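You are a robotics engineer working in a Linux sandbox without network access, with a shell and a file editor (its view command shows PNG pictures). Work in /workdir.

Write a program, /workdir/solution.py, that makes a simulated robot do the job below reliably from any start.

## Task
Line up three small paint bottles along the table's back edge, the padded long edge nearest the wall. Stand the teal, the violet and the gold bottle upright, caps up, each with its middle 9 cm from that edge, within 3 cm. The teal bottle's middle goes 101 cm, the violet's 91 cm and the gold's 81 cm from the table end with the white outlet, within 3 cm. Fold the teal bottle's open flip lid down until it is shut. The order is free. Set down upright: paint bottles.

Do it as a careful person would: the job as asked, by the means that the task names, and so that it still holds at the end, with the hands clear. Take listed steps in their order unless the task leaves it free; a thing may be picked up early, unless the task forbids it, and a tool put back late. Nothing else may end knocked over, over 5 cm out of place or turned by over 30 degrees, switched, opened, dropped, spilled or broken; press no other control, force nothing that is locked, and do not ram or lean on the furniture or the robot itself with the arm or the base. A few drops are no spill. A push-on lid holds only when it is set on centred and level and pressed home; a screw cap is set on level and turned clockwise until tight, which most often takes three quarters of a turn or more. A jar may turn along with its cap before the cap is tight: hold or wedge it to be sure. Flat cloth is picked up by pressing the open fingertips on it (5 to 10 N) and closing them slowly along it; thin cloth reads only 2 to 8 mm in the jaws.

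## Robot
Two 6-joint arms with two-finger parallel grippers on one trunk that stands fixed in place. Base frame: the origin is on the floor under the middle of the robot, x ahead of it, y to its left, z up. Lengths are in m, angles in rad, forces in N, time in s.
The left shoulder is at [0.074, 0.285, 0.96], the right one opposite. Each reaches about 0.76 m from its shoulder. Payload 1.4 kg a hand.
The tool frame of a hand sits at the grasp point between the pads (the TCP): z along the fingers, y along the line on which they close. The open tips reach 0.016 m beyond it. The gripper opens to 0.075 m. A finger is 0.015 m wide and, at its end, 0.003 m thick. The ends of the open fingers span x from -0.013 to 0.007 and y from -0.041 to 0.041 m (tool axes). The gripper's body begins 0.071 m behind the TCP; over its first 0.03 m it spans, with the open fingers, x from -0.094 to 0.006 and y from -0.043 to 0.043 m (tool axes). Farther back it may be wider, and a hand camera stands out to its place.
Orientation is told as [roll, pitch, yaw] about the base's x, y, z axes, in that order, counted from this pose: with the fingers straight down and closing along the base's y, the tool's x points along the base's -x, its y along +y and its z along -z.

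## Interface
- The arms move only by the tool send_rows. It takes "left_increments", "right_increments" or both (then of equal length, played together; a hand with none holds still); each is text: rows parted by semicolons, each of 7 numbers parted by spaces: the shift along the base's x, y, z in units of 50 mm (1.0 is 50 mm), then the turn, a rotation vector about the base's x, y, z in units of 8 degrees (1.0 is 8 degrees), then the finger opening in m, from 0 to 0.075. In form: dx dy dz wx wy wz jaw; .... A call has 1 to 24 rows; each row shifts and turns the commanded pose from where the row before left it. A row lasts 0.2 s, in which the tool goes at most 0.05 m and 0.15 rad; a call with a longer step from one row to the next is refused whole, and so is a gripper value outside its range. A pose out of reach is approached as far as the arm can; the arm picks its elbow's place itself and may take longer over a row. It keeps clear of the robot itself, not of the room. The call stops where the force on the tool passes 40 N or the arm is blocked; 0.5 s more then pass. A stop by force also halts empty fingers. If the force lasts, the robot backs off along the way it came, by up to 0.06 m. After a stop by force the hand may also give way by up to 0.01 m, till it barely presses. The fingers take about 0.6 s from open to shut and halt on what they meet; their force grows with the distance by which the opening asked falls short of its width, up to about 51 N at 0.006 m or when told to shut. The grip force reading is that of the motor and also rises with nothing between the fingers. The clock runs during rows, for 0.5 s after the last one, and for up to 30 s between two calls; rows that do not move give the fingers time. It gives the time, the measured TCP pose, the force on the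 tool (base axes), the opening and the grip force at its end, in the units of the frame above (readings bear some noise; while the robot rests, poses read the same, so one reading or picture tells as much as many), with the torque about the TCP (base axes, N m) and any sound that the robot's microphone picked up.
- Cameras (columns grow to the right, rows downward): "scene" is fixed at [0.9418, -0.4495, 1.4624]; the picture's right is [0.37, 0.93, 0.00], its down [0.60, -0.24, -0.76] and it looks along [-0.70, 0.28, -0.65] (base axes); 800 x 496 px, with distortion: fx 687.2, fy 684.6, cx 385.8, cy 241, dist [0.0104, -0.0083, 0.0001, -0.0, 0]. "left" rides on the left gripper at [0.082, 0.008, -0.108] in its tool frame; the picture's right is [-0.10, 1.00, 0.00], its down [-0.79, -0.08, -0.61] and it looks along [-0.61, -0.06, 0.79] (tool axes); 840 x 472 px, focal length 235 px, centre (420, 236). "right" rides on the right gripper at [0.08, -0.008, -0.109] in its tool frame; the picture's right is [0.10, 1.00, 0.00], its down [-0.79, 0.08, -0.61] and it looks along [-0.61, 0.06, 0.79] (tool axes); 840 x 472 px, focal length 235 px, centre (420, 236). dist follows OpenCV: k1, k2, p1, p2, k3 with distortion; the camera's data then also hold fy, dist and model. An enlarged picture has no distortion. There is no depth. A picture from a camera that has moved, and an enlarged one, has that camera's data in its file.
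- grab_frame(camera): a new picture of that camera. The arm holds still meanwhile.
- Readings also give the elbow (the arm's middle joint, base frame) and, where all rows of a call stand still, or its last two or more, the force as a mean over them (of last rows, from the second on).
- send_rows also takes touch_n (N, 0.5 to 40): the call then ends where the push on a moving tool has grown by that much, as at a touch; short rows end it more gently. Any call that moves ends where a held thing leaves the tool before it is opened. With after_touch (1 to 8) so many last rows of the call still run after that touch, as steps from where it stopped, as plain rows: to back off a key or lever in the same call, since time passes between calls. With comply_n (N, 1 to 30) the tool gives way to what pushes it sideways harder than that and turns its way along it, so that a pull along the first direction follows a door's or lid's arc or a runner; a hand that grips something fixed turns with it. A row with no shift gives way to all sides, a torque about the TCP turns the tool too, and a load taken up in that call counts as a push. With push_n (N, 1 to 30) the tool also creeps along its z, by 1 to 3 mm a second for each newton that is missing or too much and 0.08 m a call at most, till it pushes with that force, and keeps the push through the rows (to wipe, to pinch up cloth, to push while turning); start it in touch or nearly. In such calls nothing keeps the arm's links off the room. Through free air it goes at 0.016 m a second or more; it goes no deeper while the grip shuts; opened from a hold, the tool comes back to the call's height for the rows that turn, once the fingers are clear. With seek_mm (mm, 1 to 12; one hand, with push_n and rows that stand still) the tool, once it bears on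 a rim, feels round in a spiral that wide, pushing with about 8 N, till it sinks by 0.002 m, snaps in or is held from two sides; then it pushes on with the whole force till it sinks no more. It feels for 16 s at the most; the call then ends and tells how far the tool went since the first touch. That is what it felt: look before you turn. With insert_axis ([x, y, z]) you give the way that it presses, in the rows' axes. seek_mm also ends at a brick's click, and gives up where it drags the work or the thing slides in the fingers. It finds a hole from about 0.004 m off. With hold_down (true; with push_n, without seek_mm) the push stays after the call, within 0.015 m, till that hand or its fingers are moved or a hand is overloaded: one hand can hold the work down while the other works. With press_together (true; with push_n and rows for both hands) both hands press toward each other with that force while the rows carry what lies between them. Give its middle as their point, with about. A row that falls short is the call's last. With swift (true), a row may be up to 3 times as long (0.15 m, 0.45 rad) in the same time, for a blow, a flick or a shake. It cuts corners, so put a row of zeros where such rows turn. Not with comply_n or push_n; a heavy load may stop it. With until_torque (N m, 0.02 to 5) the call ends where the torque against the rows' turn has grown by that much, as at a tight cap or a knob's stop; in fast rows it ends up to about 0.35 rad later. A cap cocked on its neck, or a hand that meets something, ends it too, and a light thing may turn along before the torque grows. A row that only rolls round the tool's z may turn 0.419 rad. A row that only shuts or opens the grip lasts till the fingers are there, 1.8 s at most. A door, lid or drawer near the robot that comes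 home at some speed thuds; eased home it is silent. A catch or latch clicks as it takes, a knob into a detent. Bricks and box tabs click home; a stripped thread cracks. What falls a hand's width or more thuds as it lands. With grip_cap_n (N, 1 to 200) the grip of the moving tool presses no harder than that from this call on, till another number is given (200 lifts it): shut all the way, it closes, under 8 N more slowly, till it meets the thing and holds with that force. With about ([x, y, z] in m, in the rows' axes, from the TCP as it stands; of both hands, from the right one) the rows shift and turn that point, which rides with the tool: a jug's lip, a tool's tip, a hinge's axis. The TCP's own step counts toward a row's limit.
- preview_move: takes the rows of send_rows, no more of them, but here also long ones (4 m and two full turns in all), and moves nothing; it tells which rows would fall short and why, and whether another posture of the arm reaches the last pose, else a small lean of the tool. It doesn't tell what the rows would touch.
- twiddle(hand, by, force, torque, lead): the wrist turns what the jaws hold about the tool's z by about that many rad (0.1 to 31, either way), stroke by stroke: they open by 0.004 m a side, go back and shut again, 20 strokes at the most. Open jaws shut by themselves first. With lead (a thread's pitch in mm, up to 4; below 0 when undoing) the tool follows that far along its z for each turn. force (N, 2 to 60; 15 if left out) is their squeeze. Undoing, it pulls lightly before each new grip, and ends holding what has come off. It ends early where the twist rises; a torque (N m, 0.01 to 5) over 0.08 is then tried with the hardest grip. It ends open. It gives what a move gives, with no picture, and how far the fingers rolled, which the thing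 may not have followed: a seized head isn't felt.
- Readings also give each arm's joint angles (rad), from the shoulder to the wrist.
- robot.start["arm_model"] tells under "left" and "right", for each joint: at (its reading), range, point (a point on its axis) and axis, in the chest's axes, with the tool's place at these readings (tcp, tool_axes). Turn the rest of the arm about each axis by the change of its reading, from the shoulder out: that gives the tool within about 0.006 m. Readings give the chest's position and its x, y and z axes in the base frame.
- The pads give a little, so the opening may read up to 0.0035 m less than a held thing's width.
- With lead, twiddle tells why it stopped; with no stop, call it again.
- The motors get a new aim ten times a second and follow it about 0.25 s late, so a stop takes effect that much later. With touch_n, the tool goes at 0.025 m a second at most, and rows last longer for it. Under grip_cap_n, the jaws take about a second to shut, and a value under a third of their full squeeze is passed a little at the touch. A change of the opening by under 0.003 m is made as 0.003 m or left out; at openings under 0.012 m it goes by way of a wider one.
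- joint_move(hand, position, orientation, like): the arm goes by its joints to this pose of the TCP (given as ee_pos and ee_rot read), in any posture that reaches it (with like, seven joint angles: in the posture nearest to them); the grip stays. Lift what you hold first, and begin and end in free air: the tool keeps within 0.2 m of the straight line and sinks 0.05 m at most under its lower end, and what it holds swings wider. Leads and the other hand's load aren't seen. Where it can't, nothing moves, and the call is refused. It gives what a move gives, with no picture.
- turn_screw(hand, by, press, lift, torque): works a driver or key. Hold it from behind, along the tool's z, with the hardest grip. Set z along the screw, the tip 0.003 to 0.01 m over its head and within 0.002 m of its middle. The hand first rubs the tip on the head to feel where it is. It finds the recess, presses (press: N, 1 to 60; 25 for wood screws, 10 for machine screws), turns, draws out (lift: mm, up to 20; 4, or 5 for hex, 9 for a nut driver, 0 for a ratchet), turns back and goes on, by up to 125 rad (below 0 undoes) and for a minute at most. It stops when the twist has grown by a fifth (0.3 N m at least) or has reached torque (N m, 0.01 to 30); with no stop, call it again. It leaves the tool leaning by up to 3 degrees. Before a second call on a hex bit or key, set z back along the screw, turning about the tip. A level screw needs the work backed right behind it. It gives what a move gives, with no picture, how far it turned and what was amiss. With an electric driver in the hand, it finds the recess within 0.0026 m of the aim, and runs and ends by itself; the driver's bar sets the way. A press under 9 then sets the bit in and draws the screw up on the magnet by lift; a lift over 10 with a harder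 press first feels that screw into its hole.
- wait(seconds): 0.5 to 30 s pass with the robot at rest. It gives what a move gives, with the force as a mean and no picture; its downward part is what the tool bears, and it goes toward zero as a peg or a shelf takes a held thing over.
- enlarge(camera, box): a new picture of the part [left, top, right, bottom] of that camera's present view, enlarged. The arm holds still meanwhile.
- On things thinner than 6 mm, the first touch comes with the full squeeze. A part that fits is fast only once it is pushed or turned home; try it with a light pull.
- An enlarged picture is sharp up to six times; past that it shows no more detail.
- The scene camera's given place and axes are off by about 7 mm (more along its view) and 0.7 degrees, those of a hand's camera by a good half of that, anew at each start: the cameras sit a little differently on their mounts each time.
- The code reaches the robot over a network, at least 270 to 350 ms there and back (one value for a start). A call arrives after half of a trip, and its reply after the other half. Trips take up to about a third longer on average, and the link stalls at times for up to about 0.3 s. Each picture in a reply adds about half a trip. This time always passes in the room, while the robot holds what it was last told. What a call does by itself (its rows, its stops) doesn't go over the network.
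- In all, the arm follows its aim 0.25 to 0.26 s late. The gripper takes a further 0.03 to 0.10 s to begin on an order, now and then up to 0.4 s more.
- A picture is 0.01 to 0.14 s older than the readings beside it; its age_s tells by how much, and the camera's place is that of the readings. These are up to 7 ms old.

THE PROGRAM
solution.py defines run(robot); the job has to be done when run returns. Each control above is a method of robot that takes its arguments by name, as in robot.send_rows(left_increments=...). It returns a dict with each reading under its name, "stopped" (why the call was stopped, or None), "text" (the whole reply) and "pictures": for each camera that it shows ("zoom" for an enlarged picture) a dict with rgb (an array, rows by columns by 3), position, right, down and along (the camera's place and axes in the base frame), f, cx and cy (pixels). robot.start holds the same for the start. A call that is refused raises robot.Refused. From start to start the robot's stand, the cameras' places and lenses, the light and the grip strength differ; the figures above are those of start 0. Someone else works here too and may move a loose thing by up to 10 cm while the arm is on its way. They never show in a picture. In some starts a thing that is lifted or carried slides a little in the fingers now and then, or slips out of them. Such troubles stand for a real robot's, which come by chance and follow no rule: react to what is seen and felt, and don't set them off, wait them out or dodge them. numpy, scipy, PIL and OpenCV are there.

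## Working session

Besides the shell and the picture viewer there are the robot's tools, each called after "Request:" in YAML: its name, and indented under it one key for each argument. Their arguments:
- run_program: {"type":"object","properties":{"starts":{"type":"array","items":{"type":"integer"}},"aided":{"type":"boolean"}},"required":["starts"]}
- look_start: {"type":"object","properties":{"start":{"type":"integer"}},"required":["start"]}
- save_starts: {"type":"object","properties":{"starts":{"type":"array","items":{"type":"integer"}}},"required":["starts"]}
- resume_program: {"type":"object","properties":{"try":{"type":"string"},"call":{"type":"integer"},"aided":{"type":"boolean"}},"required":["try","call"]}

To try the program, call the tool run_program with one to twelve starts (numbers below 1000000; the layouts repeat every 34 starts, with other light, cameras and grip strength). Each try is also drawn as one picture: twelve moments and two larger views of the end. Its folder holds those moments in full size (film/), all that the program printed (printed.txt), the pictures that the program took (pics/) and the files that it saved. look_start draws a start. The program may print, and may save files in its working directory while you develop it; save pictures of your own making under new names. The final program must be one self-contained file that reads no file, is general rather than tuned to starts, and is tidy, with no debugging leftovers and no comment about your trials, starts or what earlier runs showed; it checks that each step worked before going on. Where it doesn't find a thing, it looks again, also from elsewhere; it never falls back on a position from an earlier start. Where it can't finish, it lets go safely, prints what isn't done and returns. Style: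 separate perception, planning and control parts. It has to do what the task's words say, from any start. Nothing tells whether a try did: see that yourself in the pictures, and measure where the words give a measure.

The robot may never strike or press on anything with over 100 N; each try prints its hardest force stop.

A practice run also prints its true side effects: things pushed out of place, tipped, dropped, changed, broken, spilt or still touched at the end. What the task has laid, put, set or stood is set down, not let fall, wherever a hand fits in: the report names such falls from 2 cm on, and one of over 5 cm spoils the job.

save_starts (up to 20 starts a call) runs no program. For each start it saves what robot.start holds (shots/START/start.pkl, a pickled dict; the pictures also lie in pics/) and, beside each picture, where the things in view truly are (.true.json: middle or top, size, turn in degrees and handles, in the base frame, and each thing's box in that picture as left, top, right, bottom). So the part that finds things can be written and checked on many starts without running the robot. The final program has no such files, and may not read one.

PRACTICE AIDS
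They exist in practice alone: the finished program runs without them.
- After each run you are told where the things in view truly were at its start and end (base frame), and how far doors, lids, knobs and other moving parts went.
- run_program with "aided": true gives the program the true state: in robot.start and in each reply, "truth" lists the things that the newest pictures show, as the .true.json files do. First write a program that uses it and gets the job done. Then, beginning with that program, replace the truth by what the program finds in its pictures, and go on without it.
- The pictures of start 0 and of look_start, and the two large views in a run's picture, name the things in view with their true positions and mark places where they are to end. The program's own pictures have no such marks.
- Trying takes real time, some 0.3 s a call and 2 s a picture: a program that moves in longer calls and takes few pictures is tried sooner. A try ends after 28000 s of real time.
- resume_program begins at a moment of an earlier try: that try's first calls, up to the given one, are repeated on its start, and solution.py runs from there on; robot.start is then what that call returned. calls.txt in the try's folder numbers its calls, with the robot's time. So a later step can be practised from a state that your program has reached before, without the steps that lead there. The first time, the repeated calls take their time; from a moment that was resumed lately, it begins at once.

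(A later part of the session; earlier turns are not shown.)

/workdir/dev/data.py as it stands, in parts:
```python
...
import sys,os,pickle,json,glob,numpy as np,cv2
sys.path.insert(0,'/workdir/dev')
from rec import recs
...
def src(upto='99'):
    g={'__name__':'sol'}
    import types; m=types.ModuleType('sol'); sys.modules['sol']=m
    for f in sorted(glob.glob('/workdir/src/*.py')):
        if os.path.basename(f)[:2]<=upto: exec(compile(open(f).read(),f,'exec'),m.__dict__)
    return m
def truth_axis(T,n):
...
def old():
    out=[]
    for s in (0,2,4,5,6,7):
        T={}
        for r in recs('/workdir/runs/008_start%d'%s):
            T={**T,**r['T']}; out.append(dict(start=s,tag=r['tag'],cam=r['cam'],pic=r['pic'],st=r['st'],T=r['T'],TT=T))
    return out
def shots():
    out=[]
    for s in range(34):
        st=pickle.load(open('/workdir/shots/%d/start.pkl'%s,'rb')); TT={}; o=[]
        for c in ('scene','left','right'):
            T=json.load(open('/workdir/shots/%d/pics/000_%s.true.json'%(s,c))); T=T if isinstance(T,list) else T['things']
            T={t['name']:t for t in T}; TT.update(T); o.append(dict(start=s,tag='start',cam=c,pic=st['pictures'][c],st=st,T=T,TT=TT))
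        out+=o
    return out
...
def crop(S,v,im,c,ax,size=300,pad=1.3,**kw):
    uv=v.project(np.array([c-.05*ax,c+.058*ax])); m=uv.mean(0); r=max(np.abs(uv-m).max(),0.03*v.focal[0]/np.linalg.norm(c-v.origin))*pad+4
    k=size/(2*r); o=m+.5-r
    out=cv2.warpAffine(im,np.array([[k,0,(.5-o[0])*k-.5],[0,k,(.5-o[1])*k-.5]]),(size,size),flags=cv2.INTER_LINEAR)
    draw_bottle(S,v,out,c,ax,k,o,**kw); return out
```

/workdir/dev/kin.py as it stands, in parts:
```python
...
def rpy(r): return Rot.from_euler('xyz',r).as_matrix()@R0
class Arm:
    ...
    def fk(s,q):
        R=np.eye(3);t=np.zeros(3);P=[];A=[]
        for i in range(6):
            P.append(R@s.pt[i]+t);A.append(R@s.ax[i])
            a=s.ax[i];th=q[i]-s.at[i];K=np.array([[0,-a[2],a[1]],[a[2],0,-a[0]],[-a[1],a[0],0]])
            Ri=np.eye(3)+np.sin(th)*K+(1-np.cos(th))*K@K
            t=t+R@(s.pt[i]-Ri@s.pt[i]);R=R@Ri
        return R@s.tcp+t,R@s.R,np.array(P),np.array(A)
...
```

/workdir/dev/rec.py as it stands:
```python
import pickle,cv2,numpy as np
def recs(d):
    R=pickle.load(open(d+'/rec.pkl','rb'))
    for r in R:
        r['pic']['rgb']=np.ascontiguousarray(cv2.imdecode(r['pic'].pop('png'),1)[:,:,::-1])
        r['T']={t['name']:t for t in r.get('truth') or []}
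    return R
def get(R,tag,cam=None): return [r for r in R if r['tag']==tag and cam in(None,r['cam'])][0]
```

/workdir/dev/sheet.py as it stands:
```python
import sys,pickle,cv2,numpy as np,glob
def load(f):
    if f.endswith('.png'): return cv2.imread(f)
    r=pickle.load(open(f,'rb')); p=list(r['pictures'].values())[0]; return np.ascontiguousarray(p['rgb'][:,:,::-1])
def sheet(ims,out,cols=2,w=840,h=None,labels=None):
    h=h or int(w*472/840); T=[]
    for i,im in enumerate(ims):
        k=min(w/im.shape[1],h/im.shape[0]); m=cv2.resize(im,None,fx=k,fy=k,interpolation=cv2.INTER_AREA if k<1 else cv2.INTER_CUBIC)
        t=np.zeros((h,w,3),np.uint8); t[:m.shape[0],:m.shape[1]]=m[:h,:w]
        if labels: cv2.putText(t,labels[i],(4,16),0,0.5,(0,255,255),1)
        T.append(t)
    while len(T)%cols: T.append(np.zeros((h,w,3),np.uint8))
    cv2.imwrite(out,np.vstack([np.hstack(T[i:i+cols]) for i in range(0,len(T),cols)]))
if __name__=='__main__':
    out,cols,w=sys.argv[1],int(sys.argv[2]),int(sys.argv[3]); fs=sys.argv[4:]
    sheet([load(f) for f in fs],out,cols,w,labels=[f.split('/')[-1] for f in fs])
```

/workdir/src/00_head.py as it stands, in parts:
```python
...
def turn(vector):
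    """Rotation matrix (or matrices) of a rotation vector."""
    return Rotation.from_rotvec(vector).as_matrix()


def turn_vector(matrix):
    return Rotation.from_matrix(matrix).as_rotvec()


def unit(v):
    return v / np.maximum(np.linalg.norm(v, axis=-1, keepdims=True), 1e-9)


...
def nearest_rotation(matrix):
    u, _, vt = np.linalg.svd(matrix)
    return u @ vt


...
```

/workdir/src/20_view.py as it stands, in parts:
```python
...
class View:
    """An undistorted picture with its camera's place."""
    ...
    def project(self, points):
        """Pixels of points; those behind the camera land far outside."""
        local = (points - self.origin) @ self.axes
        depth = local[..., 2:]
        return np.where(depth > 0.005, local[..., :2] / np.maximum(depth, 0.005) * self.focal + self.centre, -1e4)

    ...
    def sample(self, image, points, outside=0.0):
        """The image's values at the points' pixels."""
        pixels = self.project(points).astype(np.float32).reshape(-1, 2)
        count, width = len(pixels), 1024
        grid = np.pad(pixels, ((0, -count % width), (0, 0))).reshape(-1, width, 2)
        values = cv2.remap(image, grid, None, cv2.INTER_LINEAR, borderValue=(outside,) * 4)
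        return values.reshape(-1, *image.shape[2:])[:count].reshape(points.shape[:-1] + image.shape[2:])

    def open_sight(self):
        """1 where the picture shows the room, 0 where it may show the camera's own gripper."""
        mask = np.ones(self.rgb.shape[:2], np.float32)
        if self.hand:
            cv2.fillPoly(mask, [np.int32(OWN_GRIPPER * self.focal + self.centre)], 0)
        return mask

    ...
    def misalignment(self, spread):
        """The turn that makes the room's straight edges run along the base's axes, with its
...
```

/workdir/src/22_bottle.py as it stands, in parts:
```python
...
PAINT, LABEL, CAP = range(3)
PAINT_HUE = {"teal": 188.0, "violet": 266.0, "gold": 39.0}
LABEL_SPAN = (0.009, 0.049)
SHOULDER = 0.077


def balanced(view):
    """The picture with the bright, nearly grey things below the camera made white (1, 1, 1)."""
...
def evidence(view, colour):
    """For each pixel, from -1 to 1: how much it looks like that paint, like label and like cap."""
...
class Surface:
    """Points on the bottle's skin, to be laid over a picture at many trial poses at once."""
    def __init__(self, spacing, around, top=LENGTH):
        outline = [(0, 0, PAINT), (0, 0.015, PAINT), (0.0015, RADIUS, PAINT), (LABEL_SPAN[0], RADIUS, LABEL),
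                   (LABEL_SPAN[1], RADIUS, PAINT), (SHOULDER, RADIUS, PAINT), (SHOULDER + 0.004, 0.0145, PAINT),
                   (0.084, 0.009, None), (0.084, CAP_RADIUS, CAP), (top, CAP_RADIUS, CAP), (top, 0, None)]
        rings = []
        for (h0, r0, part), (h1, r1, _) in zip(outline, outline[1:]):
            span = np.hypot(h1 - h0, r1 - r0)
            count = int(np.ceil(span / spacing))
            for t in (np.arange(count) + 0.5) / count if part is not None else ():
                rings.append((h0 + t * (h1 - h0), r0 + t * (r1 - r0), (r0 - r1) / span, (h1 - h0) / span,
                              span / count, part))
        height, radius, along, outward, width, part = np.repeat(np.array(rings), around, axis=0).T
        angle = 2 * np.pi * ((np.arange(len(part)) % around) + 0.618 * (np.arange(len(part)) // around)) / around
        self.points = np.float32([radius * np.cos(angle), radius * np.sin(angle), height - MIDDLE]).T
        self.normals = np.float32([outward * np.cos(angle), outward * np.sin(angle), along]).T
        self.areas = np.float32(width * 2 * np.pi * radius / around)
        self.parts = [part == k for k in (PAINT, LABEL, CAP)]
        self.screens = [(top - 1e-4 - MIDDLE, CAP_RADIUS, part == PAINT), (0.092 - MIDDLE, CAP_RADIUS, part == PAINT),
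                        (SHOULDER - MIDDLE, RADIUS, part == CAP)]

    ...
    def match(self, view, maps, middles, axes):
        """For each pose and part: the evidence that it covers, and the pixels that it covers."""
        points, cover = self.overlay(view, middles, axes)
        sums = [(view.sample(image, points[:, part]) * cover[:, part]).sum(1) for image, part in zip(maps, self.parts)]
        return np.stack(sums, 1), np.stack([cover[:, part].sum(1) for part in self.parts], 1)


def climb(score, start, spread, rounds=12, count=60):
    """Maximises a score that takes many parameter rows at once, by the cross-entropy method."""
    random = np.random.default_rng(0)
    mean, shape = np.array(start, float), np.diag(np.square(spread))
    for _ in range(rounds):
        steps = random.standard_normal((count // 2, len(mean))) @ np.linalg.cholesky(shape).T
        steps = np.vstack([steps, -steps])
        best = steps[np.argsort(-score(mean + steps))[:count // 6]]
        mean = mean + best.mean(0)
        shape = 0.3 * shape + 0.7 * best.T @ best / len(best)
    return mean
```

```bash
cd /workdir; python - <<'E'
s=open('src/22_bottle.py').read()
a=s.index('def climb')
s=s[:a]+'''def edge_tensor(view):
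    """For each pixel, the squares and the product of its colour slopes along columns and rows."""
    rgb = np.sqrt(balanced(view))
    dx, dy = (cv2.Sobel(rgb, cv2.CV_32F, *order, scale=1 / 8) for order in ((1, 0), (0, 1)))
    return np.dstack([(dx * dx).sum(2), (dx * dy).sum(2), (dy * dy).sum(2)])


def edge_strength(view, tensor, points, tangents):
    """From 0 to 1: how sharp an edge runs along each tangent. Also the tangents' lengths in pixels."""
    step = view.project(points + tangents) - view.project(points)
    length = np.linalg.norm(step, axis=-1)
    nx, ny = step[..., 1] / (length + 1e-9), -step[..., 0] / (length + 1e-9)
    xx, xy, yy = np.moveaxis(view.sample(tensor, points), -1, 0)
    slope = np.sqrt(np.maximum(xx * nx * nx + 2 * xy * nx * ny + yy * ny * ny, 0))
    return slope / (slope + 0.04), length


def outline(view, middles, axes, top):
    """Points and tangents on the bottle's visible edges, for many poses."""
    to_camera = view.origin - middles
    up = (to_camera * axes).sum(-1, keepdims=True)
    across = to_camera - up * axes
    distance = np.linalg.norm(across, axis=1, keepdims=True)
    frames = np.stack([unit(across), np.cross(axes, unit(across)), axes], 1)
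    points, tangents = [], []

    def add(radius, angle, height, d_angle, d_height):
        angle, height, d_angle, d_height = np.broadcast_arrays(angle, height, d_angle, d_height)
        cos, sin = radius * np.cos(angle), radius * np.sin(angle)
        points.append(np.stack([cos, sin, height - MIDDLE], -1))
        tangents.append(np.stack([-sin * d_angle, cos * d_angle, d_height], -1))

    t = (np.arange(24) + 0.5) / 24
    for radius, low, high, rings in ((RADIUS, 0.002, SHOULDER, (0.001, *LABEL_SPAN)),
                                     (CAP_RADIUS, CAP_BASE, top, (CAP_BASE,))):
        rim = np.arccos(np.minimum(radius / distance, 0.99))
        for side in (-rim, rim):
            add(radius, side, low + t * (high - low), 0.0, (high - low) / len(t))
        for height in rings:
            add(radius, rim * (2 * t - 1), height, 2 * rim / len(t), 0.0)
    from_above = up > top - MIDDLE
    add(CAP_RADIUS, rim * (2 * t - 1), top, 2 * rim / len(t), 0.0)
    add(CAP_RADIUS, np.pi + (np.pi - rim) * (2 * t - 1), top, from_above * 2 * (np.pi - rim) / len(t), 0.0)
    return middles[:, None] + np.concatenate(points, 1) @ frames, np.concatenate(tangents, 1) @ frames


'''+s[a:]
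s=s.replace("SHOULDER = 0.077\n","SHOULDER = 0.077\nCAP_BASE = 0.084\n").replace("(0.084, 0.009, None), (0.084, CAP","(CAP_BASE, 0.009, None), (CAP_BASE, CAP")
open('src/22_bottle.py','w').write(s)
E
cat > /tmp/c6.py <<'E'
import sys,time; sys.path.insert(0,'/workdir/dev')
from data import *
S=src(); D=old(); surf={n:S.Surface(0.002,28,0.099 if n=='teal' else 0.103) for n in S.PAINT_HUE}
V=[]
for d in D:
  for n in S.PAINT_HUE:
    if d['tag'] in('aim0_'+n,'aim1_'+n,'far_'+n) or (d['tag'] in('down_gold','off_gold','down_violet') and not d['tag'].endswith(n)) or (d['tag']=='aim0_violet' and n=='teal') or (d['tag']=='lid' and n=='violet'):
        v=S.View(d['pic'],d['cam']); w,I=v.misalignment(np.radians(4)); v.axes=S.turn(w)@v.axes
        a=truth_axis(d['T'],n)
        if a is None: continue
        c,ax=a; M=S.evidence(v,n); top=0.099 if n=='teal' else 0.103
        f=lambda P: surf[n].match(v,M,c+P,np.tile(ax,(len(P),1)))
        p=S.climb(lambda P:f(P)[0].sum(1),np.zeros(3),[0.01]*3,12,48); sm,cv=f(p[None])
        if sm.sum()/cv.sum()>0.3: V.append([v,S.edge_tensor(v),c+p,ax,n,d['tag']])
print(len(V))
par=dict(l0=0.009,l1=0.049,cb=0.084,cr=0.013,tt=0.099,to=0.103)
def setp(q): S.LABEL_SPAN=(q['l0'],q['l1']); S.CAP_BASE=q['cb']; S.CAP_RADIUS=q['cr']
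def es(x,P,q,L=None):
    v,T,c,ax,n,_=x; s,l=S.edge_strength(v,T,*S.outline(v,c+P,np.tile(ax,(len(P),1)),q['tt'] if n=='teal' else q['to']))
    return (s*l).sum(1)/l.sum(1)
def refit(q,sig):
    setp(q); P=[S.climb(lambda P:es(x,P,q),np.zeros(3),[sig]*3,7,36) for x in V]
    return np.mean([es(x,p[None],q)[0] for x,p in zip(V,P)]),P
for it in range(2):
    sc,P=refit(par,0.002)
    print(sc,'range change %',np.percentile([p@S.unit(x[2]-x[0].origin)/np.linalg.norm(x[2]-x[0].origin)*100 for x,p in zip(V,P)],[5,25,50,75,95]))
    for x,p in zip(V,P): x[2]=x[2]+p
    for k in par:
        ds=np.array([-2,-1,-.5,0,.5,1,2])*(0.0003 if k=='cr' else 0.001); r=[]
        for dd in ds:
            q={**par,k:par[k]+dd}; setp(q); r.append(np.mean([es(x,np.zeros((1,3)),q)[0] for x in V]))
        print(k,par[k],(np.array(r)-r[3])*1e3); par[k]+=ds[np.argmax(r)]
print(par)
E
python /tmp/c6.py
```

```text
88
0.6147250740997036 range change % [-4.1   -2.063 -1.041 -0.192  1.178]
l0 0.009 [ 1.83   1.95   1.255  0.    -1.697 -4.011 -9.518]
l1 0.049 [-10.986  -4.001  -1.357   0.      0.051  -0.994  -5.851]
cb 0.084 [ -5.435   1.537   1.751   0.     -3.916  -9.644 -24.686]
cr 0.013 [-11.26   -2.119  -0.128   0.     -1.711  -5.393 -18.285]
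tt 0.099 [-15.012  -6.177  -2.023   0.     -0.306  -2.057  -9.753]
to 0.103 [-24.242 -12.818  -5.275   0.      0.42   -3.092 -16.604]
0.6245794872574512 range change % [-1.494  0.06   0.324  0.559  0.917]
l0 0.008 [-2.712 -0.257  0.217  0.    -0.948 -2.534 -7.667]
l1 0.0495 [ -8.243  -1.654  -0.138   0.     -1.083  -3.275 -10.779]
cb 0.0835 [-13.613  -2.952  -0.411   0.     -1.558  -5.321 -18.794]
cr 0.013 [-10.671  -1.8     0.105   0.     -2.249  -6.014 -19.065]
tt 0.099 [-14.209  -5.919  -1.952   0.     -0.379  -2.269 -10.237]
to 0.1035 [-26.195 -13.519  -5.022   0.     -0.207  -4.598 -20.933]
{'l0': np.float64(0.0075), 'l1': np.float64(0.0495), 'cb': np.float64(0.0835), 'cr': np.float64(0.012849999999999999), 'tt': np.float64(0.099), 'to': np.float64(0.1035)}
```

```bash
cd /workdir; sed -i 's/^LABEL_SPAN = .*/LABEL_SPAN = (0.008, 0.0495)/; s/^CAP_BASE = .*/CAP_BASE = 0.0835/' src/22_bottle.py; sed -i 's/^LENGTH = .*/LENGTH = 0.1035/' src/00_head.py
cat > /tmp/c5.py <<'E'
import sys,time; sys.path.insert(0,'/workdir/dev')
from data import *
from multiprocessing import Pool
S=src(); D=old()+shots(); top=lambda n:0.099 if n=='teal' else S.LENGTH
S.PAINT_HUE['berry']=330
surf={n:S.Surface(0.002,28,top(n)) for n in S.PAINT_HUE}
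def one(i):
    d=D[i]
    v=S.View(d['pic'],None if d['cam']=='scene' else d['cam']); w,I=v.misalignment(np.radians(1 if d['cam']=='scene' else 4)); v.axes=S.turn(w)@v.axes
    Bs=[]; T=S.edge_tensor(v)
    for n in ('teal','violet','gold','berry'):
        a=truth_axis(d['T'],n)
        if a is None: continue
        c,ax=a; uv=v.project(c)
        if not(20<uv[0]<v.size[0]-20 and 20<uv[1]<v.size[1]-20) or (v.open_sight()[int(uv[1]),int(uv[0])]==0 and not d['tag'].endswith(n)): continue
        M=S.evidence(v,n)
        f=lambda P,M=M,c=c,ax=ax,n=n: surf[n].match(v,M,c+P,np.tile(ax,(len(P),1)))
        def e(P,c=c,ax=ax,n=n):
            s,l=S.edge_strength(v,T,*S.outline(v,c+P,np.tile(ax,(len(P),1)),top(n))); return (s*l).sum(1)/l.sum(1)
        p=S.climb(lambda P:f(P)[0].sum(1),np.zeros(3),[0.01]*3,10,48); sm,cv=f(p[None])
        if sm.sum()/cv.sum()>0.25:
            p=S.climb(lambda P:e(P)+0.3*f(P)[0].sum(1)/cv.sum(),p,[0.004]*3,10,48)
            Bs.append((n,f,p,cv.sum(),np.linalg.norm(c-v.origin),S.unit(c-v.origin),e))
    p=None
    if Bs:
        A=[np.eye(3)/(0.001+0.006*b[4])**2+np.outer(b[5],b[5])*(1/(0.001+0.06*b[4]**2)**2-1/(0.001+0.006*b[4])**2) for b in Bs]
        p=np.linalg.solve(sum(A),sum(a@b[2] for a,b in zip(A,Bs)))
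    return dict(start=d['start'],tag=d['tag'],cam=d['cam'],w=w,I=I,p=p,A=sum(A) if Bs else None,single=[(b[0],b[2],b[4],b[5]) for b in Bs],st={k:x for k,x in d['st'].items() if k not in('pictures','text')},o=v.origin)
with Pool(2) as P: out=P.map(one,range(len(D)))
pickle.dump(out,open('/tmp/c5.pkl','wb'))
for o in out:
    if o['start'] in(5,) and o['cam']!='scene': print(o['cam'][0],o['tag'].ljust(14),np.degrees(o['w']).round(1),None if o['p'] is None else (-o['p']*1e3).round(0),[(n[0],round(d,2),round((p-o['p'])@u*1e3)) for n,p,d,u in o['single']],np.round(o['st'][o['cam']+'_joint angles'],1)[[0,1,3,4,5,6]])
E
OMP_NUM_THREADS=1 python /tmp/c5.py | sed 's/np.float64//g'
```

```text
l over           [ 5.4  2.8 -2.1] [-5.  6. 17.] [('b', (0.4), 0)] [ 0.5 -0.3  1.8  1.2  1.8  0.5]
l over2          [-0.2  4.9 -1.3] None [] [-0.7 -0.5  1.7  1.4  1.4 -0.2]
l end0           [-3.6  3.5 -1.7] None [] [-1.4 -0.1  1.5  1.2  1.3 -0.5]
l end1           [-4.   3.4 -1.6] None [] [-1.4  0.4  1.3  0.9  1.4 -0.3]
l end2           [-4.5  4.2 -1. ] None [] [-1.3  0.4  1.5  0.6  1.5 -1.3]
r over           [ 2.9 -1.3 -2. ] [-10. -13.  11.] [('g', (0.7), 3), ('b', (0.77), 8)] [-0.2 -0.2  1.6  1.3  1.5 -0.2]
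l far_gold       [ 5.6  2.8 -2.1] [ 3. 12.  6.] [('g', (0.35), 1), ('b', (0.3), 2)] [0.5 0.1 1.8 0.8 1.8 0.4]
l aim0_gold      [ 5.9  3.1 -2.9] [ 1. 14.  3.] [('g', (0.22), 0)] [0.5 0.3 2.  0.2 1.9 0.4]
l aim1_gold      [ 6.   3.2 -2. ] [ 1. 11.  3.] [('g', (0.18), 0)] [0.4 0.5 2.  0.  1.9 0.4]
l at_gold        [ 5.4  3.4 -1.6] [ 2. 10.  1.] [('g', (0.16), 0)] [ 0.4  0.6  2.  -0.1  1.9  0.4]
l grip_gold      [ 5.5  3.1 -2.3] [ 2. 12.  1.] [('g', (0.16), 0)] [ 0.4  0.6  2.  -0.1  1.9  0.4]
l carry0_gold    [ 6.2  3.4 -1.1] [ 0. 10.  2.] [('g', (0.16), 0)] [ 0.4  0.5  2.  -0.   1.9  0.4]
l carry3_gold    [ 3.  -0.6 -3. ] [ 4. -3.  1.] [('v', (0.31), 2), ('g', (0.16), 2)] [0.2 0.7 1.8 1.  0.8 1.1]
l down_gold      [ 2.9  1.  -2.9] [ 9. -2.  1.] [('v', (0.3), 2), ('g', (0.16), 1)] [0.2 0.8 1.8 0.9 0.7 1.1]
l off_gold       [ 1.8  2.2 -2.9] [10. -1.  5.] [('v', (0.35), 2), ('g', (0.22), 2)] [0.1 0.7 1.6 1.2 0.8 1. ]
r far_violet     [ 2.7  0.9 -2.3] [-7.  2.  9.] [('t', (0.36), 6), ('v', (0.36), 9), ('b', (0.45), 6)] [0.7 0.3 1.6 0.9 1.9 0.6]
r aim0_violet    [ 2.9  0.3 -2.9] [-8.  6.  7.] [('t', (0.23), 1), ('v', (0.22), 0)] [0.6 0.4 1.8 0.3 1.9 0.4]
r aim1_violet    [ 2.6  0.3 -2.6] [-7.  4.  5.] [('t', (0.19), 0), ('v', (0.18), 1)] [0.6 0.6 1.8 0.1 1.9 0.4]
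r at_violet      [1.3 0.9 0.8] [-8. -3.  4.] [('t', (0.16), 1), ('v', (0.15), 0)] [0.6 0.7 1.8 0.  1.9 0.4]
r grip_violet    [ 3.   0.5 -2.1] [-5.  1.  4.] [('t', (0.16), 0), ('v', (0.15), 1)] [0.6 0.7 1.8 0.  1.9 0.4]
r carry0_violet  [ 2.6  0.8 -3.4] [-5.  3.  5.] [('t', (0.18), 1), ('v', (0.15), 1)] [0.6 0.6 1.8 0.1 1.9 0.4]
r carry3_violet  [ 1.6  1.6 -1.9] [  4. -15.   9.] [('v', (0.14), 0), ('g', (0.22), 2)] [0.4 0.6 1.9 0.4 0.7 1.8]
r down_violet    [ 1.5  1.9 -1.9] [  5. -16.   7.] [('v', (0.14), 1), ('g', (0.2), 0)] [0.4 0.7 2.  0.3 0.7 1.8]
r off_violet     [ 1.4  0.8 -1.8] [  3. -15.  10.] [('v', (0.21), 1), ('g', (0.26), 0)] [0.3 0.6 1.9 0.6 0.7 1.6]
r far_teal       [ 3.1  0.3 -1.8] [-7. -3.  9.] [('t', (0.35), 7), ('v', (0.3), 3), ('g', (0.37), 2)] [ 0.5 -0.   1.9  0.8  1.8  0.4]
r aim0_teal      [ 3.3  0.3 -1.7] [-10.   1.  10.] [('t', (0.22), 0)] [0.4 0.2 2.1 0.2 1.8 0.3]
r aim1_teal      [ 4.   0.2 -0.8] [-9. -3.  8.] [('t', (0.18), 0)] [ 0.4  0.4  2.1 -0.   1.8  0.3]
r at_teal        [2.9 0.1 2.1] [-8. -8.  5.] [('t', (0.15), 0)] [ 0.4  0.6  2.1 -0.2  1.8  0.3]
r grip_teal      [ 2.7 -0.4  2. ] [-6. -8.  3.] [('t', (0.15), 0)] [ 0.4  0.6  2.1 -0.2  1.8  0.3]
r carry0_teal    [ 3.4  0.1 -1.5] [-5. -2.  4.] [('t', (0.15), 0)] [ 0.4  0.5  2.1 -0.1  1.8  0.3]
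r carry3_teal    [ 1.3 -2.2 -2.1] [ -1. -12.   9.] [('t', (0.15), 0)] [0.2 0.7 1.9 0.8 0.7 1.3]
r down_teal      [ 1.6  0.3 -2.5] [  3. -14.   7.] [('t', (0.15), 0), ('v', (0.19), 2)] [0.2 0.7 1.9 0.7 0.7 1.3]
l lid            [ 6.   0.4 -1. ] [18. 15.  6.] [('t', (0.26), 4), ('v', (0.19), -1)] [ 0.8  0.3  1.8  0.5  1.4 -0.3]
r lid            [ 1.6  0.4 -2.5] [  4. -16.   7.] [('v', (0.2), 0)] [0.2 0.7 1.9 0.7 0.7 1.3]
r off_teal       [ 1.6  0.5 -2.7] [  5. -19.  13.] [('t', (0.21), -1), ('g', (0.34), 22)] [0.1 0.7 1.8 1.  0.7 1.1]
r final          [ 3.   0.1 -2.1] [-8. -3. 11.] [('t', (0.34), 4), ('v', (0.39), 2), ('g', (0.46), 0), ('b', (0.63), 7)] [ 0.3 -0.2  1.8  1.1  1.7  0.3]
l final          [ 5.6  2.1 -2.1] [ 6. 13. 10.] [('t', (0.44), 11), ('v', (0.38), 14), ('g', (0.34), 4), ('b', (0.36), 6)] [ 0.6 -0.2  1.8  1.1  1.7  0.2]
l start          [ 5.2  1.4 -2.9] [ 6.  2. 14.] [('b', (0.43), 0)] [0.7 0.2 1.5 1.4 1.6 0.7]
r start          [ 1.6 -2.4 -3.1] [ -9. -14.   5.] [('g', (0.8), 0)] [-0.7  0.1  1.7  1.3  1.6 -0.7]
```

```bash
cd /workdir; cat > /tmp/c7.py <<'E'
import sys,time; sys.path.insert(0,'/workdir/dev')
from data import *
from kin import Arm,rpy
O=pickle.load(open('/tmp/c5.pkl','rb'))
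def rows(o,A):
    q=np.array(o['st'][o['cam']+'_joint angles'])[[0,1,3,4,5,6]]; p,R,P,Ax=A.fk(q)
    Jr=np.hstack([Ax.T,np.zeros((3,3)),R]); Jp=np.hstack([np.cross(Ax,o['o']-P).T,R,np.zeros((3,3))])
    com=p+R@[-0.04,0,-0.1]; tau=np.cross(com-P,[0,0,-1.])*Ax; 
    return Jr,Jp,tau.sum(1),q
for s in (0,2,4,5,6,7):
  st=pickle.load(open('shots/%d/start.pkl'%s,'rb'))
  for h in('left','right'):
    A=Arm(st,h); o=[x for x in O if x['start']==s and x['cam']==h and not x['tag'].startswith(('at_','grip_'))]
    sd=np.r_[np.radians([1.5,1.5,1.5,2.5,2.5,2.5]),[0.003]*3,np.radians([0.3]*3)]
    res=[]
    for usep in(0,1):
        H=np.diag(sd**-2); g=np.zeros(12)
        for x in o:
            Jr,Jp,_,_=rows(x,A); W=np.linalg.inv(np.linalg.inv(x['I'])+np.eye(3)*np.radians(0.5)**2); H+=Jr.T@W@Jr; g+=Jr.T@W@x['w']
            if usep and x['p'] is not None: W=np.linalg.inv(np.linalg.inv(x['A'])+np.eye(3)*0.002**2); H+=Jp.T@W@Jp; g+=Jp.T@W@-x['p']
        b=np.linalg.solve(H,g)
        er=np.array([x['w']-rows(x,A)[0]@b for x in o]); g_=[x for x in o if x['p'] is not None and min(z[2] for z in x['single'])<0.3]
        ep=np.array([-x['p']-rows(x,A)[1]@b for x in g_]); raw=np.array([-x['p'] for x in g_])
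        print(s,h[0],usep,'b',np.degrees(b[:6]).round(1),'m',(b[6:9]*1e3).round(0),'rot res',np.degrees(np.sqrt((er**2).mean(0))).round(1),'pos res',(np.sqrt((ep**2).mean(0))*1e3).round(0),'raw',(np.sqrt((raw**2).mean(0))*1e3).round(0))
E
python /tmp/c7.py
```

```text
0 l 0 b [0.3 0.1 0.1 0.4 1.4 0.4] m [0. 0. 0.] rot res [0.5 1.  0.7] pos res [4. 6. 7.] raw [3. 5. 6.]
0 l 1 b [ 0.2 -0.   0.   0.7  1.4  0.3] m [-6.  3. -2.] rot res [0.5 1.  0.7] pos res [3. 2. 2.] raw [3. 5. 6.]
0 r 0 b [-1.1  0.1  0.1  0.3 -1.8  1. ] m [0. 0. 0.] rot res [0.6 0.6 0.7] pos res [5. 4. 6.] raw [6. 8. 7.]
0 r 1 b [-1.   0.1  0.1  0.4 -1.9  1. ] m [ 1. -1. -6.] rot res [0.6 0.6 0.7] pos res [2. 3. 2.] raw [6. 8. 7.]
2 l 0 b [ 0.2  0.9  0.9  2.6  1.1 -3.7] m [0. 0. 0.] rot res [0.7 0.8 0.7] pos res [14.  3. 13.] raw [ 8. 13.  6.]
2 l 1 b [-0.6  2.4 -4.   6.2  0.8 -4.4] m [ 5.  1. -1.] rot res [0.8 0.8 0.8] pos res [3. 3. 3.] raw [ 8. 13.  6.]
2 r 0 b [-0.3  0.9  0.9  2.5 -0.2  0.6] m [0. 0. 0.] rot res [0.4 0.7 0.6] pos res [16.  4.  9.] raw [13.  6.  4.]
2 r 1 b [-1.4  2.5 -3.4  5.4 -1.  -0.2] m [ 1.  2. -1.] rot res [0.6 0.6 0.8] pos res [2. 3. 2.] raw [13.  6.  4.]
4 l 0 b [ 0.3 -0.1 -0.1 -0.3  0.3 -0.8] m [0. 0. 0.] rot res [0.4 0.4 0.7] pos res [8. 8. 7.] raw [8. 7. 7.]
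4 l 1 b [ 0.2 -1.   1.2 -0.6  0.2 -1. ] m [ 2.  1. -8.] rot res [0.3 0.4 0.7] pos res [1. 2. 2.] raw [8. 7. 7.]
4 r 0 b [-0.1  0.1  0.1  0.4  1.9  1.7] m [0. 0. 0.] rot res [0.4 0.5 0.5] pos res [7. 4. 9.] raw [8. 4. 5.]
4 r 1 b [ 0.2 -0.2  0.   0.7  1.9  1.9] m [ 3.  1. -7.] rot res [0.4 0.5 0.5] pos res [2. 3. 2.] raw [8. 4. 5.]
5 l 0 b [ 0.2  1.   1.   2.9  2.7 -3. ] m [0. 0. 0.] rot res [0.4 0.8 0.5] pos res [18.  4. 12.] raw [ 9. 10.  3.]
5 l 1 b [-0.3  3.2 -5.2  6.9  2.6 -3.4] m [ 3.  1. -1.] rot res [0.4 0.7 0.6] pos res [4. 3. 2.] raw [ 9. 10.  3.]
5 r 0 b [-1.3 -0.2 -0.2 -0.5 -2.1  1.8] m [0. 0. 0.] rot res [0.4 0.8 0.7] pos res [10.  7.  4.] raw [ 6. 12.  8.]
5 r 1 b [-0.9 -0.8  1.7 -1.8 -2.   2.1] m [-1. -1. -9.] rot res [0.4 0.8 0.7] pos res [2. 3. 3.] raw [ 6. 12.  8.]
6 l 0 b [-0.  -1.2 -1.2 -3.2 -0.4  0.9] m [0. 0. 0.] rot res [0.4 0.3 0.8] pos res [21.  6. 10.] raw [14.  9.  6.]
6 l 1 b [ 1.3 -3.7  5.5 -7.5  0.2  2. ] m [-8.  1. -2.] rot res [0.5 0.5 0.8] pos res [4. 5. 2.] raw [14.  9.  6.]
6 r 0 b [-1.   0.5  0.5  1.3  0.1 -3.1] m [0. 0. 0.] rot res [1.2 1.2 1.5] pos res [ 5. 12.  9.] raw [7. 9. 7.]
6 r 1 b [-0.3 -0.1 -0.3  2.3  0.4 -2.4] m [ 3.  5. -3.] rot res [1.2 1.2 1.6] pos res [2. 9. 2.] raw [7. 9. 7.]
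7 l 0 b [ 0.3 -0.4 -0.4 -1.2  0.7  2.8] m [0. 0. 0.] rot res [0.7 1.1 1. ] pos res [11.  8.  3.] raw [7. 3. 5.]
7 l 1 b [ 0.5 -1.9  3.1 -3.2  0.8  2.9] m [-4.  3. -5.] rot res [0.6 1.2 1. ] pos res [3. 3. 2.] raw [7. 3. 5.]
7 r 0 b [ 0.2  0.3  0.3  0.9  2.8 -5.6] m [0. 0. 0.] rot res [0.3 0.4 0.6] pos res [ 5. 11.  4.] raw [8. 6. 8.]
7 r 1 b [ 1.1  0.5 -1.   1.6  3.3 -4.8] m [-4.  4.  3.] rot res [0.4 0.5 0.6] pos res [2. 2. 2.] raw [8. 6. 8.]
```

```bash
cd /workdir
cat > src/10_robot.py <<'E'


# =====================================================================================
# Robot model
# =====================================================================================

JOINTS = [0, 1, 3, 4, 5, 6]     # the third of the seven readings is no joint
WIDEST = 0.075
FINGERTIP = np.array([0.007, 0.0, 0.016])   # the end of the fingers' straight edge, on the camera's side


def hand_balls(jaw):
    """The hand as balls: rows of x, y, z in the tool's frame and radius."""
    finger = [(-0.003, 0.002, 0.008, 0.007), (-0.005, 0.003, -0.006, 0.009), (-0.010, 0.002, -0.024, 0.013),
              (-0.018, -0.002, -0.046, 0.019), (-0.040, -0.002, -0.052, 0.016)]
    balls = [(x, side * (jaw / 2 + y), z, r) for x, y, z, r in finger for side in (-1, 1)]
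    balls += [(x, y, z, 0.023) for x, z in ((-0.018, -0.088), (-0.045, -0.078), (-0.068, -0.066))
              for y in (-0.024, 0.0, 0.024)]
    balls += [(-0.056, 0, -0.108, 0.036), (-0.066, 0, -0.145, 0.038), (-0.066, 0, -0.185, 0.04),
              (-0.05, 0, -0.235, 0.045), (0.015, 0, -0.118, 0.02), (0.05, 0, -0.122, 0.022), (0.088, 0, -0.117, 0.028)]
    return np.array(balls)


class Arm:
    """Kinematics of one arm as its motors read it; every method takes many postures at once."""

    def __init__(self, model, chest):
        self.home = np.array(model["at"])[JOINTS]
        self.limits = np.array(model["range"])[JOINTS]
        self.pivots = np.array(model["point"])[JOINTS] + chest
        self.axes = unit(np.array(model["axis"])[JOINTS])
        self.tool = np.array(model["tcp"]) + chest
        self.tool_axes = nearest_rotation(np.array(model["tool_axes"]).T)

    def forward(self, angles):
        """The tool's places and axes, and the joints' pivots and axes."""
        rotation, shift = np.eye(3)[None], np.zeros((len(angles), 3))
        pivots, axes = [], []
        for pivot, axis, change in zip(self.pivots, self.axes, (angles - self.home).T):
            pivots.append(rotation @ pivot + shift)
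            rotation = rotation @ turn(change[:, None] * axis)
            axes.append(rotation @ axis)
            shift = pivots[-1] - rotation @ pivot
        return rotation @ self.tool + shift, rotation @ self.tool_axes, np.stack(pivots, 1), np.stack(axes, 1)

    def jacobian(self, angles, point=None):
        """How a point that rides on the tool shifts (rows 0 to 2) and turns (3 to 5) with each joint."""
        place, _, pivots, axes = self.forward(angles)
        lever = (place if point is None else point)[:, None] - pivots
        return np.concatenate([np.cross(axes, lever), axes], 2).transpose(0, 2, 1)

    def inverse(self, places, orientations, angles, rounds=12):
        """Joint angles near the given ones, and their room to the limits (below 0: out of reach)."""
        scale = np.array([1, 1, 1, 0.2, 0.2, 0.2])
        for _ in range(rounds):
            place, axes, _, _ = self.forward(angles)
            miss = np.hstack([places - place, turn_vector(orientations @ axes.transpose(0, 2, 1))]) * scale
            if np.abs(miss).max() < 1e-4:
                break
            slope = self.jacobian(angles) * scale[:, None]
            normal = slope.transpose(0, 2, 1) @ slope + 2e-5 * np.eye(6)
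            step = np.linalg.solve(normal, slope.transpose(0, 2, 1) @ miss[..., None])[..., 0]
            angles = np.clip(angles + step / np.maximum(1, np.abs(step).max(1, keepdims=True) / 0.5), *self.limits.T)
        room = np.minimum(angles - self.limits[:, 0], self.limits[:, 1] - angles).min(1)
        return angles, np.where(np.abs(miss).max(1) < 1e-3, room, -1.0)
E
cat > /tmp/h1.py <<'E'
import sys; sys.path.insert(0,'/workdir/dev')
from data import *
from kin import rpy
S=src(); D=[d for d in shots() if d['cam']=='scene']; C=[]
for d in D:
    v=S.View(d['pic']); w,I=v.misalignment(np.radians(1)); v.axes=S.turn(w)@v.axes
    for h in S.HANDS:
        p=np.array(d['st'][h+'_ee_pos']); R=rpy(d['st'][h+'_ee_rot']); B=S.hand_balls(.075); P=p+B[:,:3]@R.T; uv=v.project(P)
        if (uv[:-4]>5).all() and (uv<v.size-5).all(): C.append((abs(S.unit(p-v.origin)@R[:,1]),v,P,B,d['start'],h))
C.sort(key=lambda c:-c[0]); ims=[];L=[]; print(len(C))
for a,v,P,B,s,h in C[:6]+C[-2:]:
    uv=v.project(P); o=uv.mean(0)-[95,110]; k=2.4
    im=cv2.warpAffine(np.uint8(255*(v.rgb[:,:,::-1]/255)**.5),np.array([[k,0,-o[0]*k],[0,k,-o[1]*k]]),(470,470))
    for q,r,pp in zip((uv-o)*k,B[:,3],P): cv2.circle(im,tuple(np.int32(q)),int(k*r*v.focal[0]/((pp-v.origin)@v.axes[:,2])),(0,0,255),1)
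    ims.append(im); L.append('%d %s %.2f'%(s,h,a))
sheet(ims,'my/a.png',4,470,470,labels=L)
E
python /tmp/h1.py
```

```text
48
```

View /workdir/my/a.png

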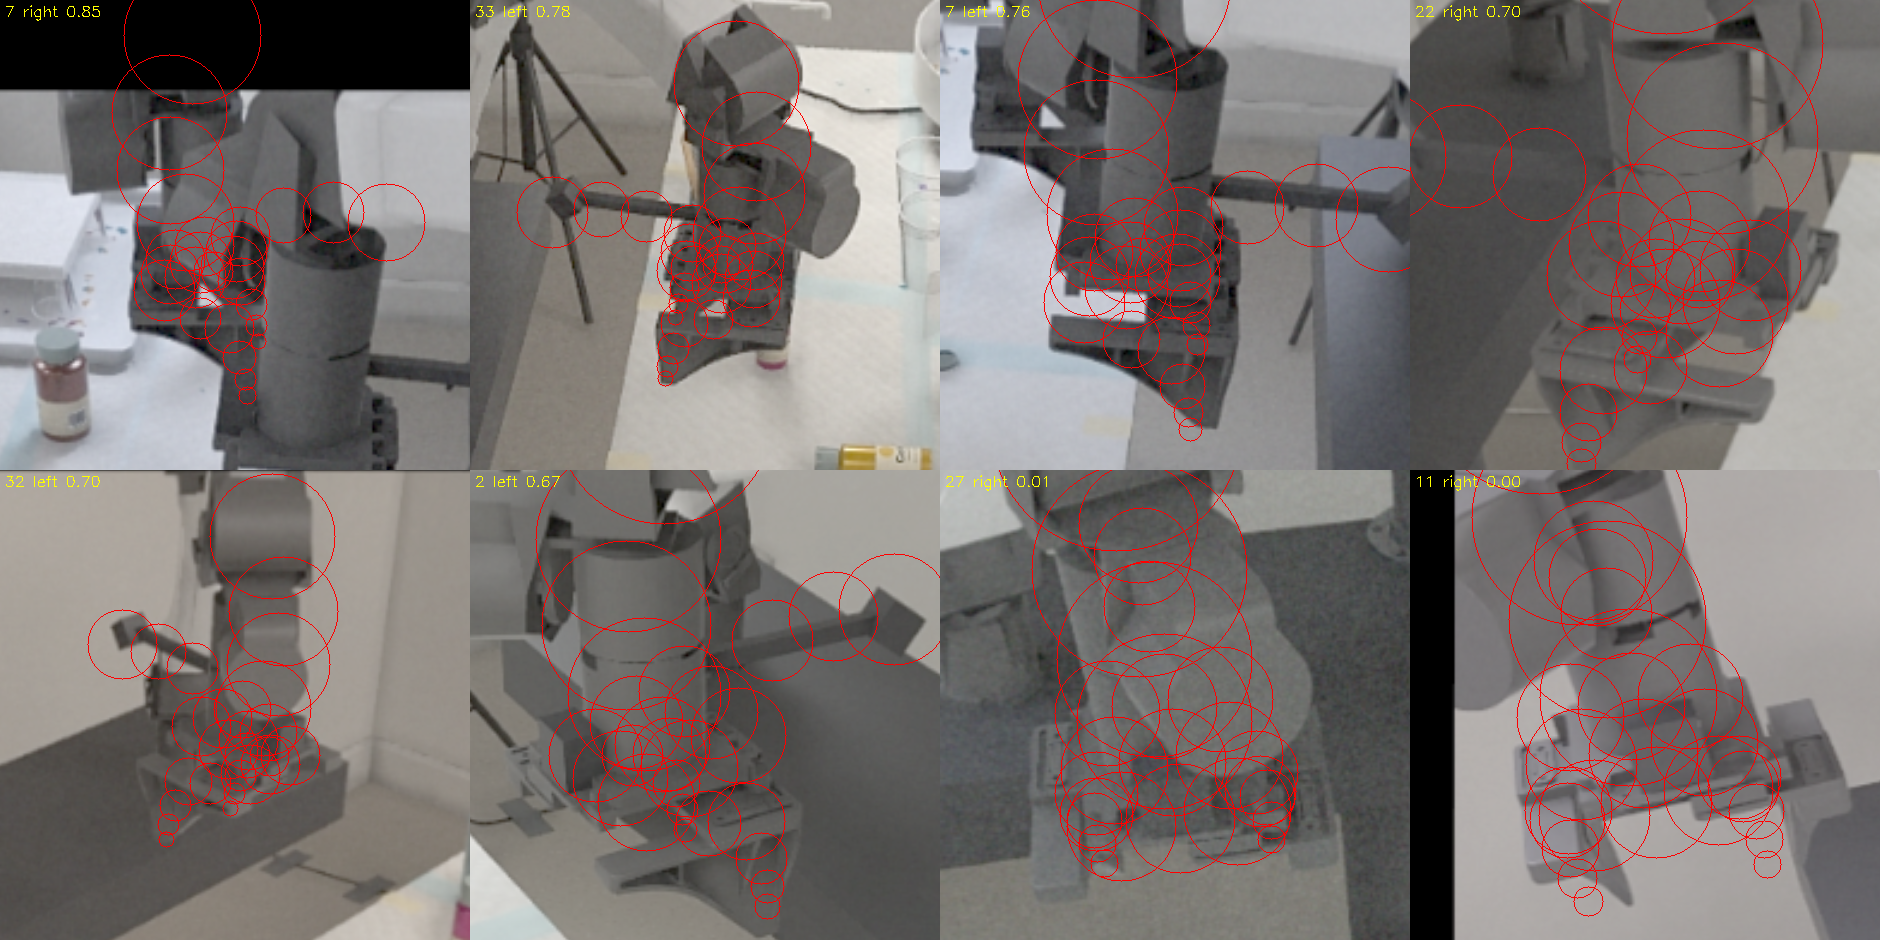

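```bash
cd /workdir; python - <<'E'
s=open('src/10_robot.py').read()
a=s.index('    finger = ['); b=s.index('    return np.array(balls)')
s=s[:a]+'''    finger = [(-0.003, 0.002, 0.009, 0.007), (-0.005, 0.003, -0.006, 0.009), (-0.008, 0.005, -0.024, 0.012),
              (-0.010, 0.009, -0.048, 0.015), (-0.034, 0.009, -0.053, 0.014), (-0.056, 0.009, -0.058, 0.013),
              (-0.076, 0.009, -0.063, 0.012)]
    balls = [(x, side * (jaw / 2 + y), z, r) for x, y, z, r in finger for side in (-1, 1)]
    balls += [(x, y, -0.088, 0.022) for x in (-0.016, -0.044, -0.072) for y in (-0.023, 0.023)]
    balls += [(-0.044, 0, -0.115, 0.034), (-0.044, 0, -0.15, 0.036), (-0.06, 0, -0.185, 0.048),
              (-0.045, 0, -0.24, 0.045)]
    balls += [(x, 0, -0.108, 0.013) for x in (0.01, 0.035, 0.06)] + [(0.086, 0, -0.113, 0.02)]
'''+s[b:]
open('src/10_robot.py','w').write(s)
E
cat > /tmp/f1.py <<'E'
import sys; sys.path.insert(0,'/workdir/dev')
from data import *
from kin import rpy
S=src(); D=[d for d in shots() if d['cam']!='scene']; ims=[]; out=[]
for d in D:
    h=d['cam']; v=S.View(d['pic'],h); p=np.array(d['st'][h+'_ee_pos']); R=rpy(d['st'][h+'_ee_rot'])
    out.append(np.r_[(v.origin-p)@R,(R.T@v.axes).ravel()])
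    if len(ims)<24:
        im=np.uint8(np.clip(S.balanced(v)*220,0,255))[:,:,::-1].copy()
        for s in(-1,1):
            for z in (0.016,-0.02,-0.055):
                u=v.project(p+R@[0.007,s*0.039,z]); cv2.circle(im,tuple(np.int32(u)),1,(0,0,255),-1)
        ims.append(im[165:275,320:530])
out=np.array(out); print(out[::2].mean(0),out[::2].std(0),out[1::2].mean(0))
sheet(ims,'my/a.png',4,470,246)
E
python /tmp/f1.py
```

```text
[ 0.08   0.008 -0.109 -0.097 -0.787 -0.609  0.995 -0.077 -0.06  -0.    -0.612  0.791] [0.    0.    0.    0.001 0.001 0.001 0.    0.001 0.001 0.001 0.001 0.001] [ 0.08  -0.008 -0.11   0.098 -0.787 -0.609  0.995  0.077  0.06   0.    -0.612  0.791]
```

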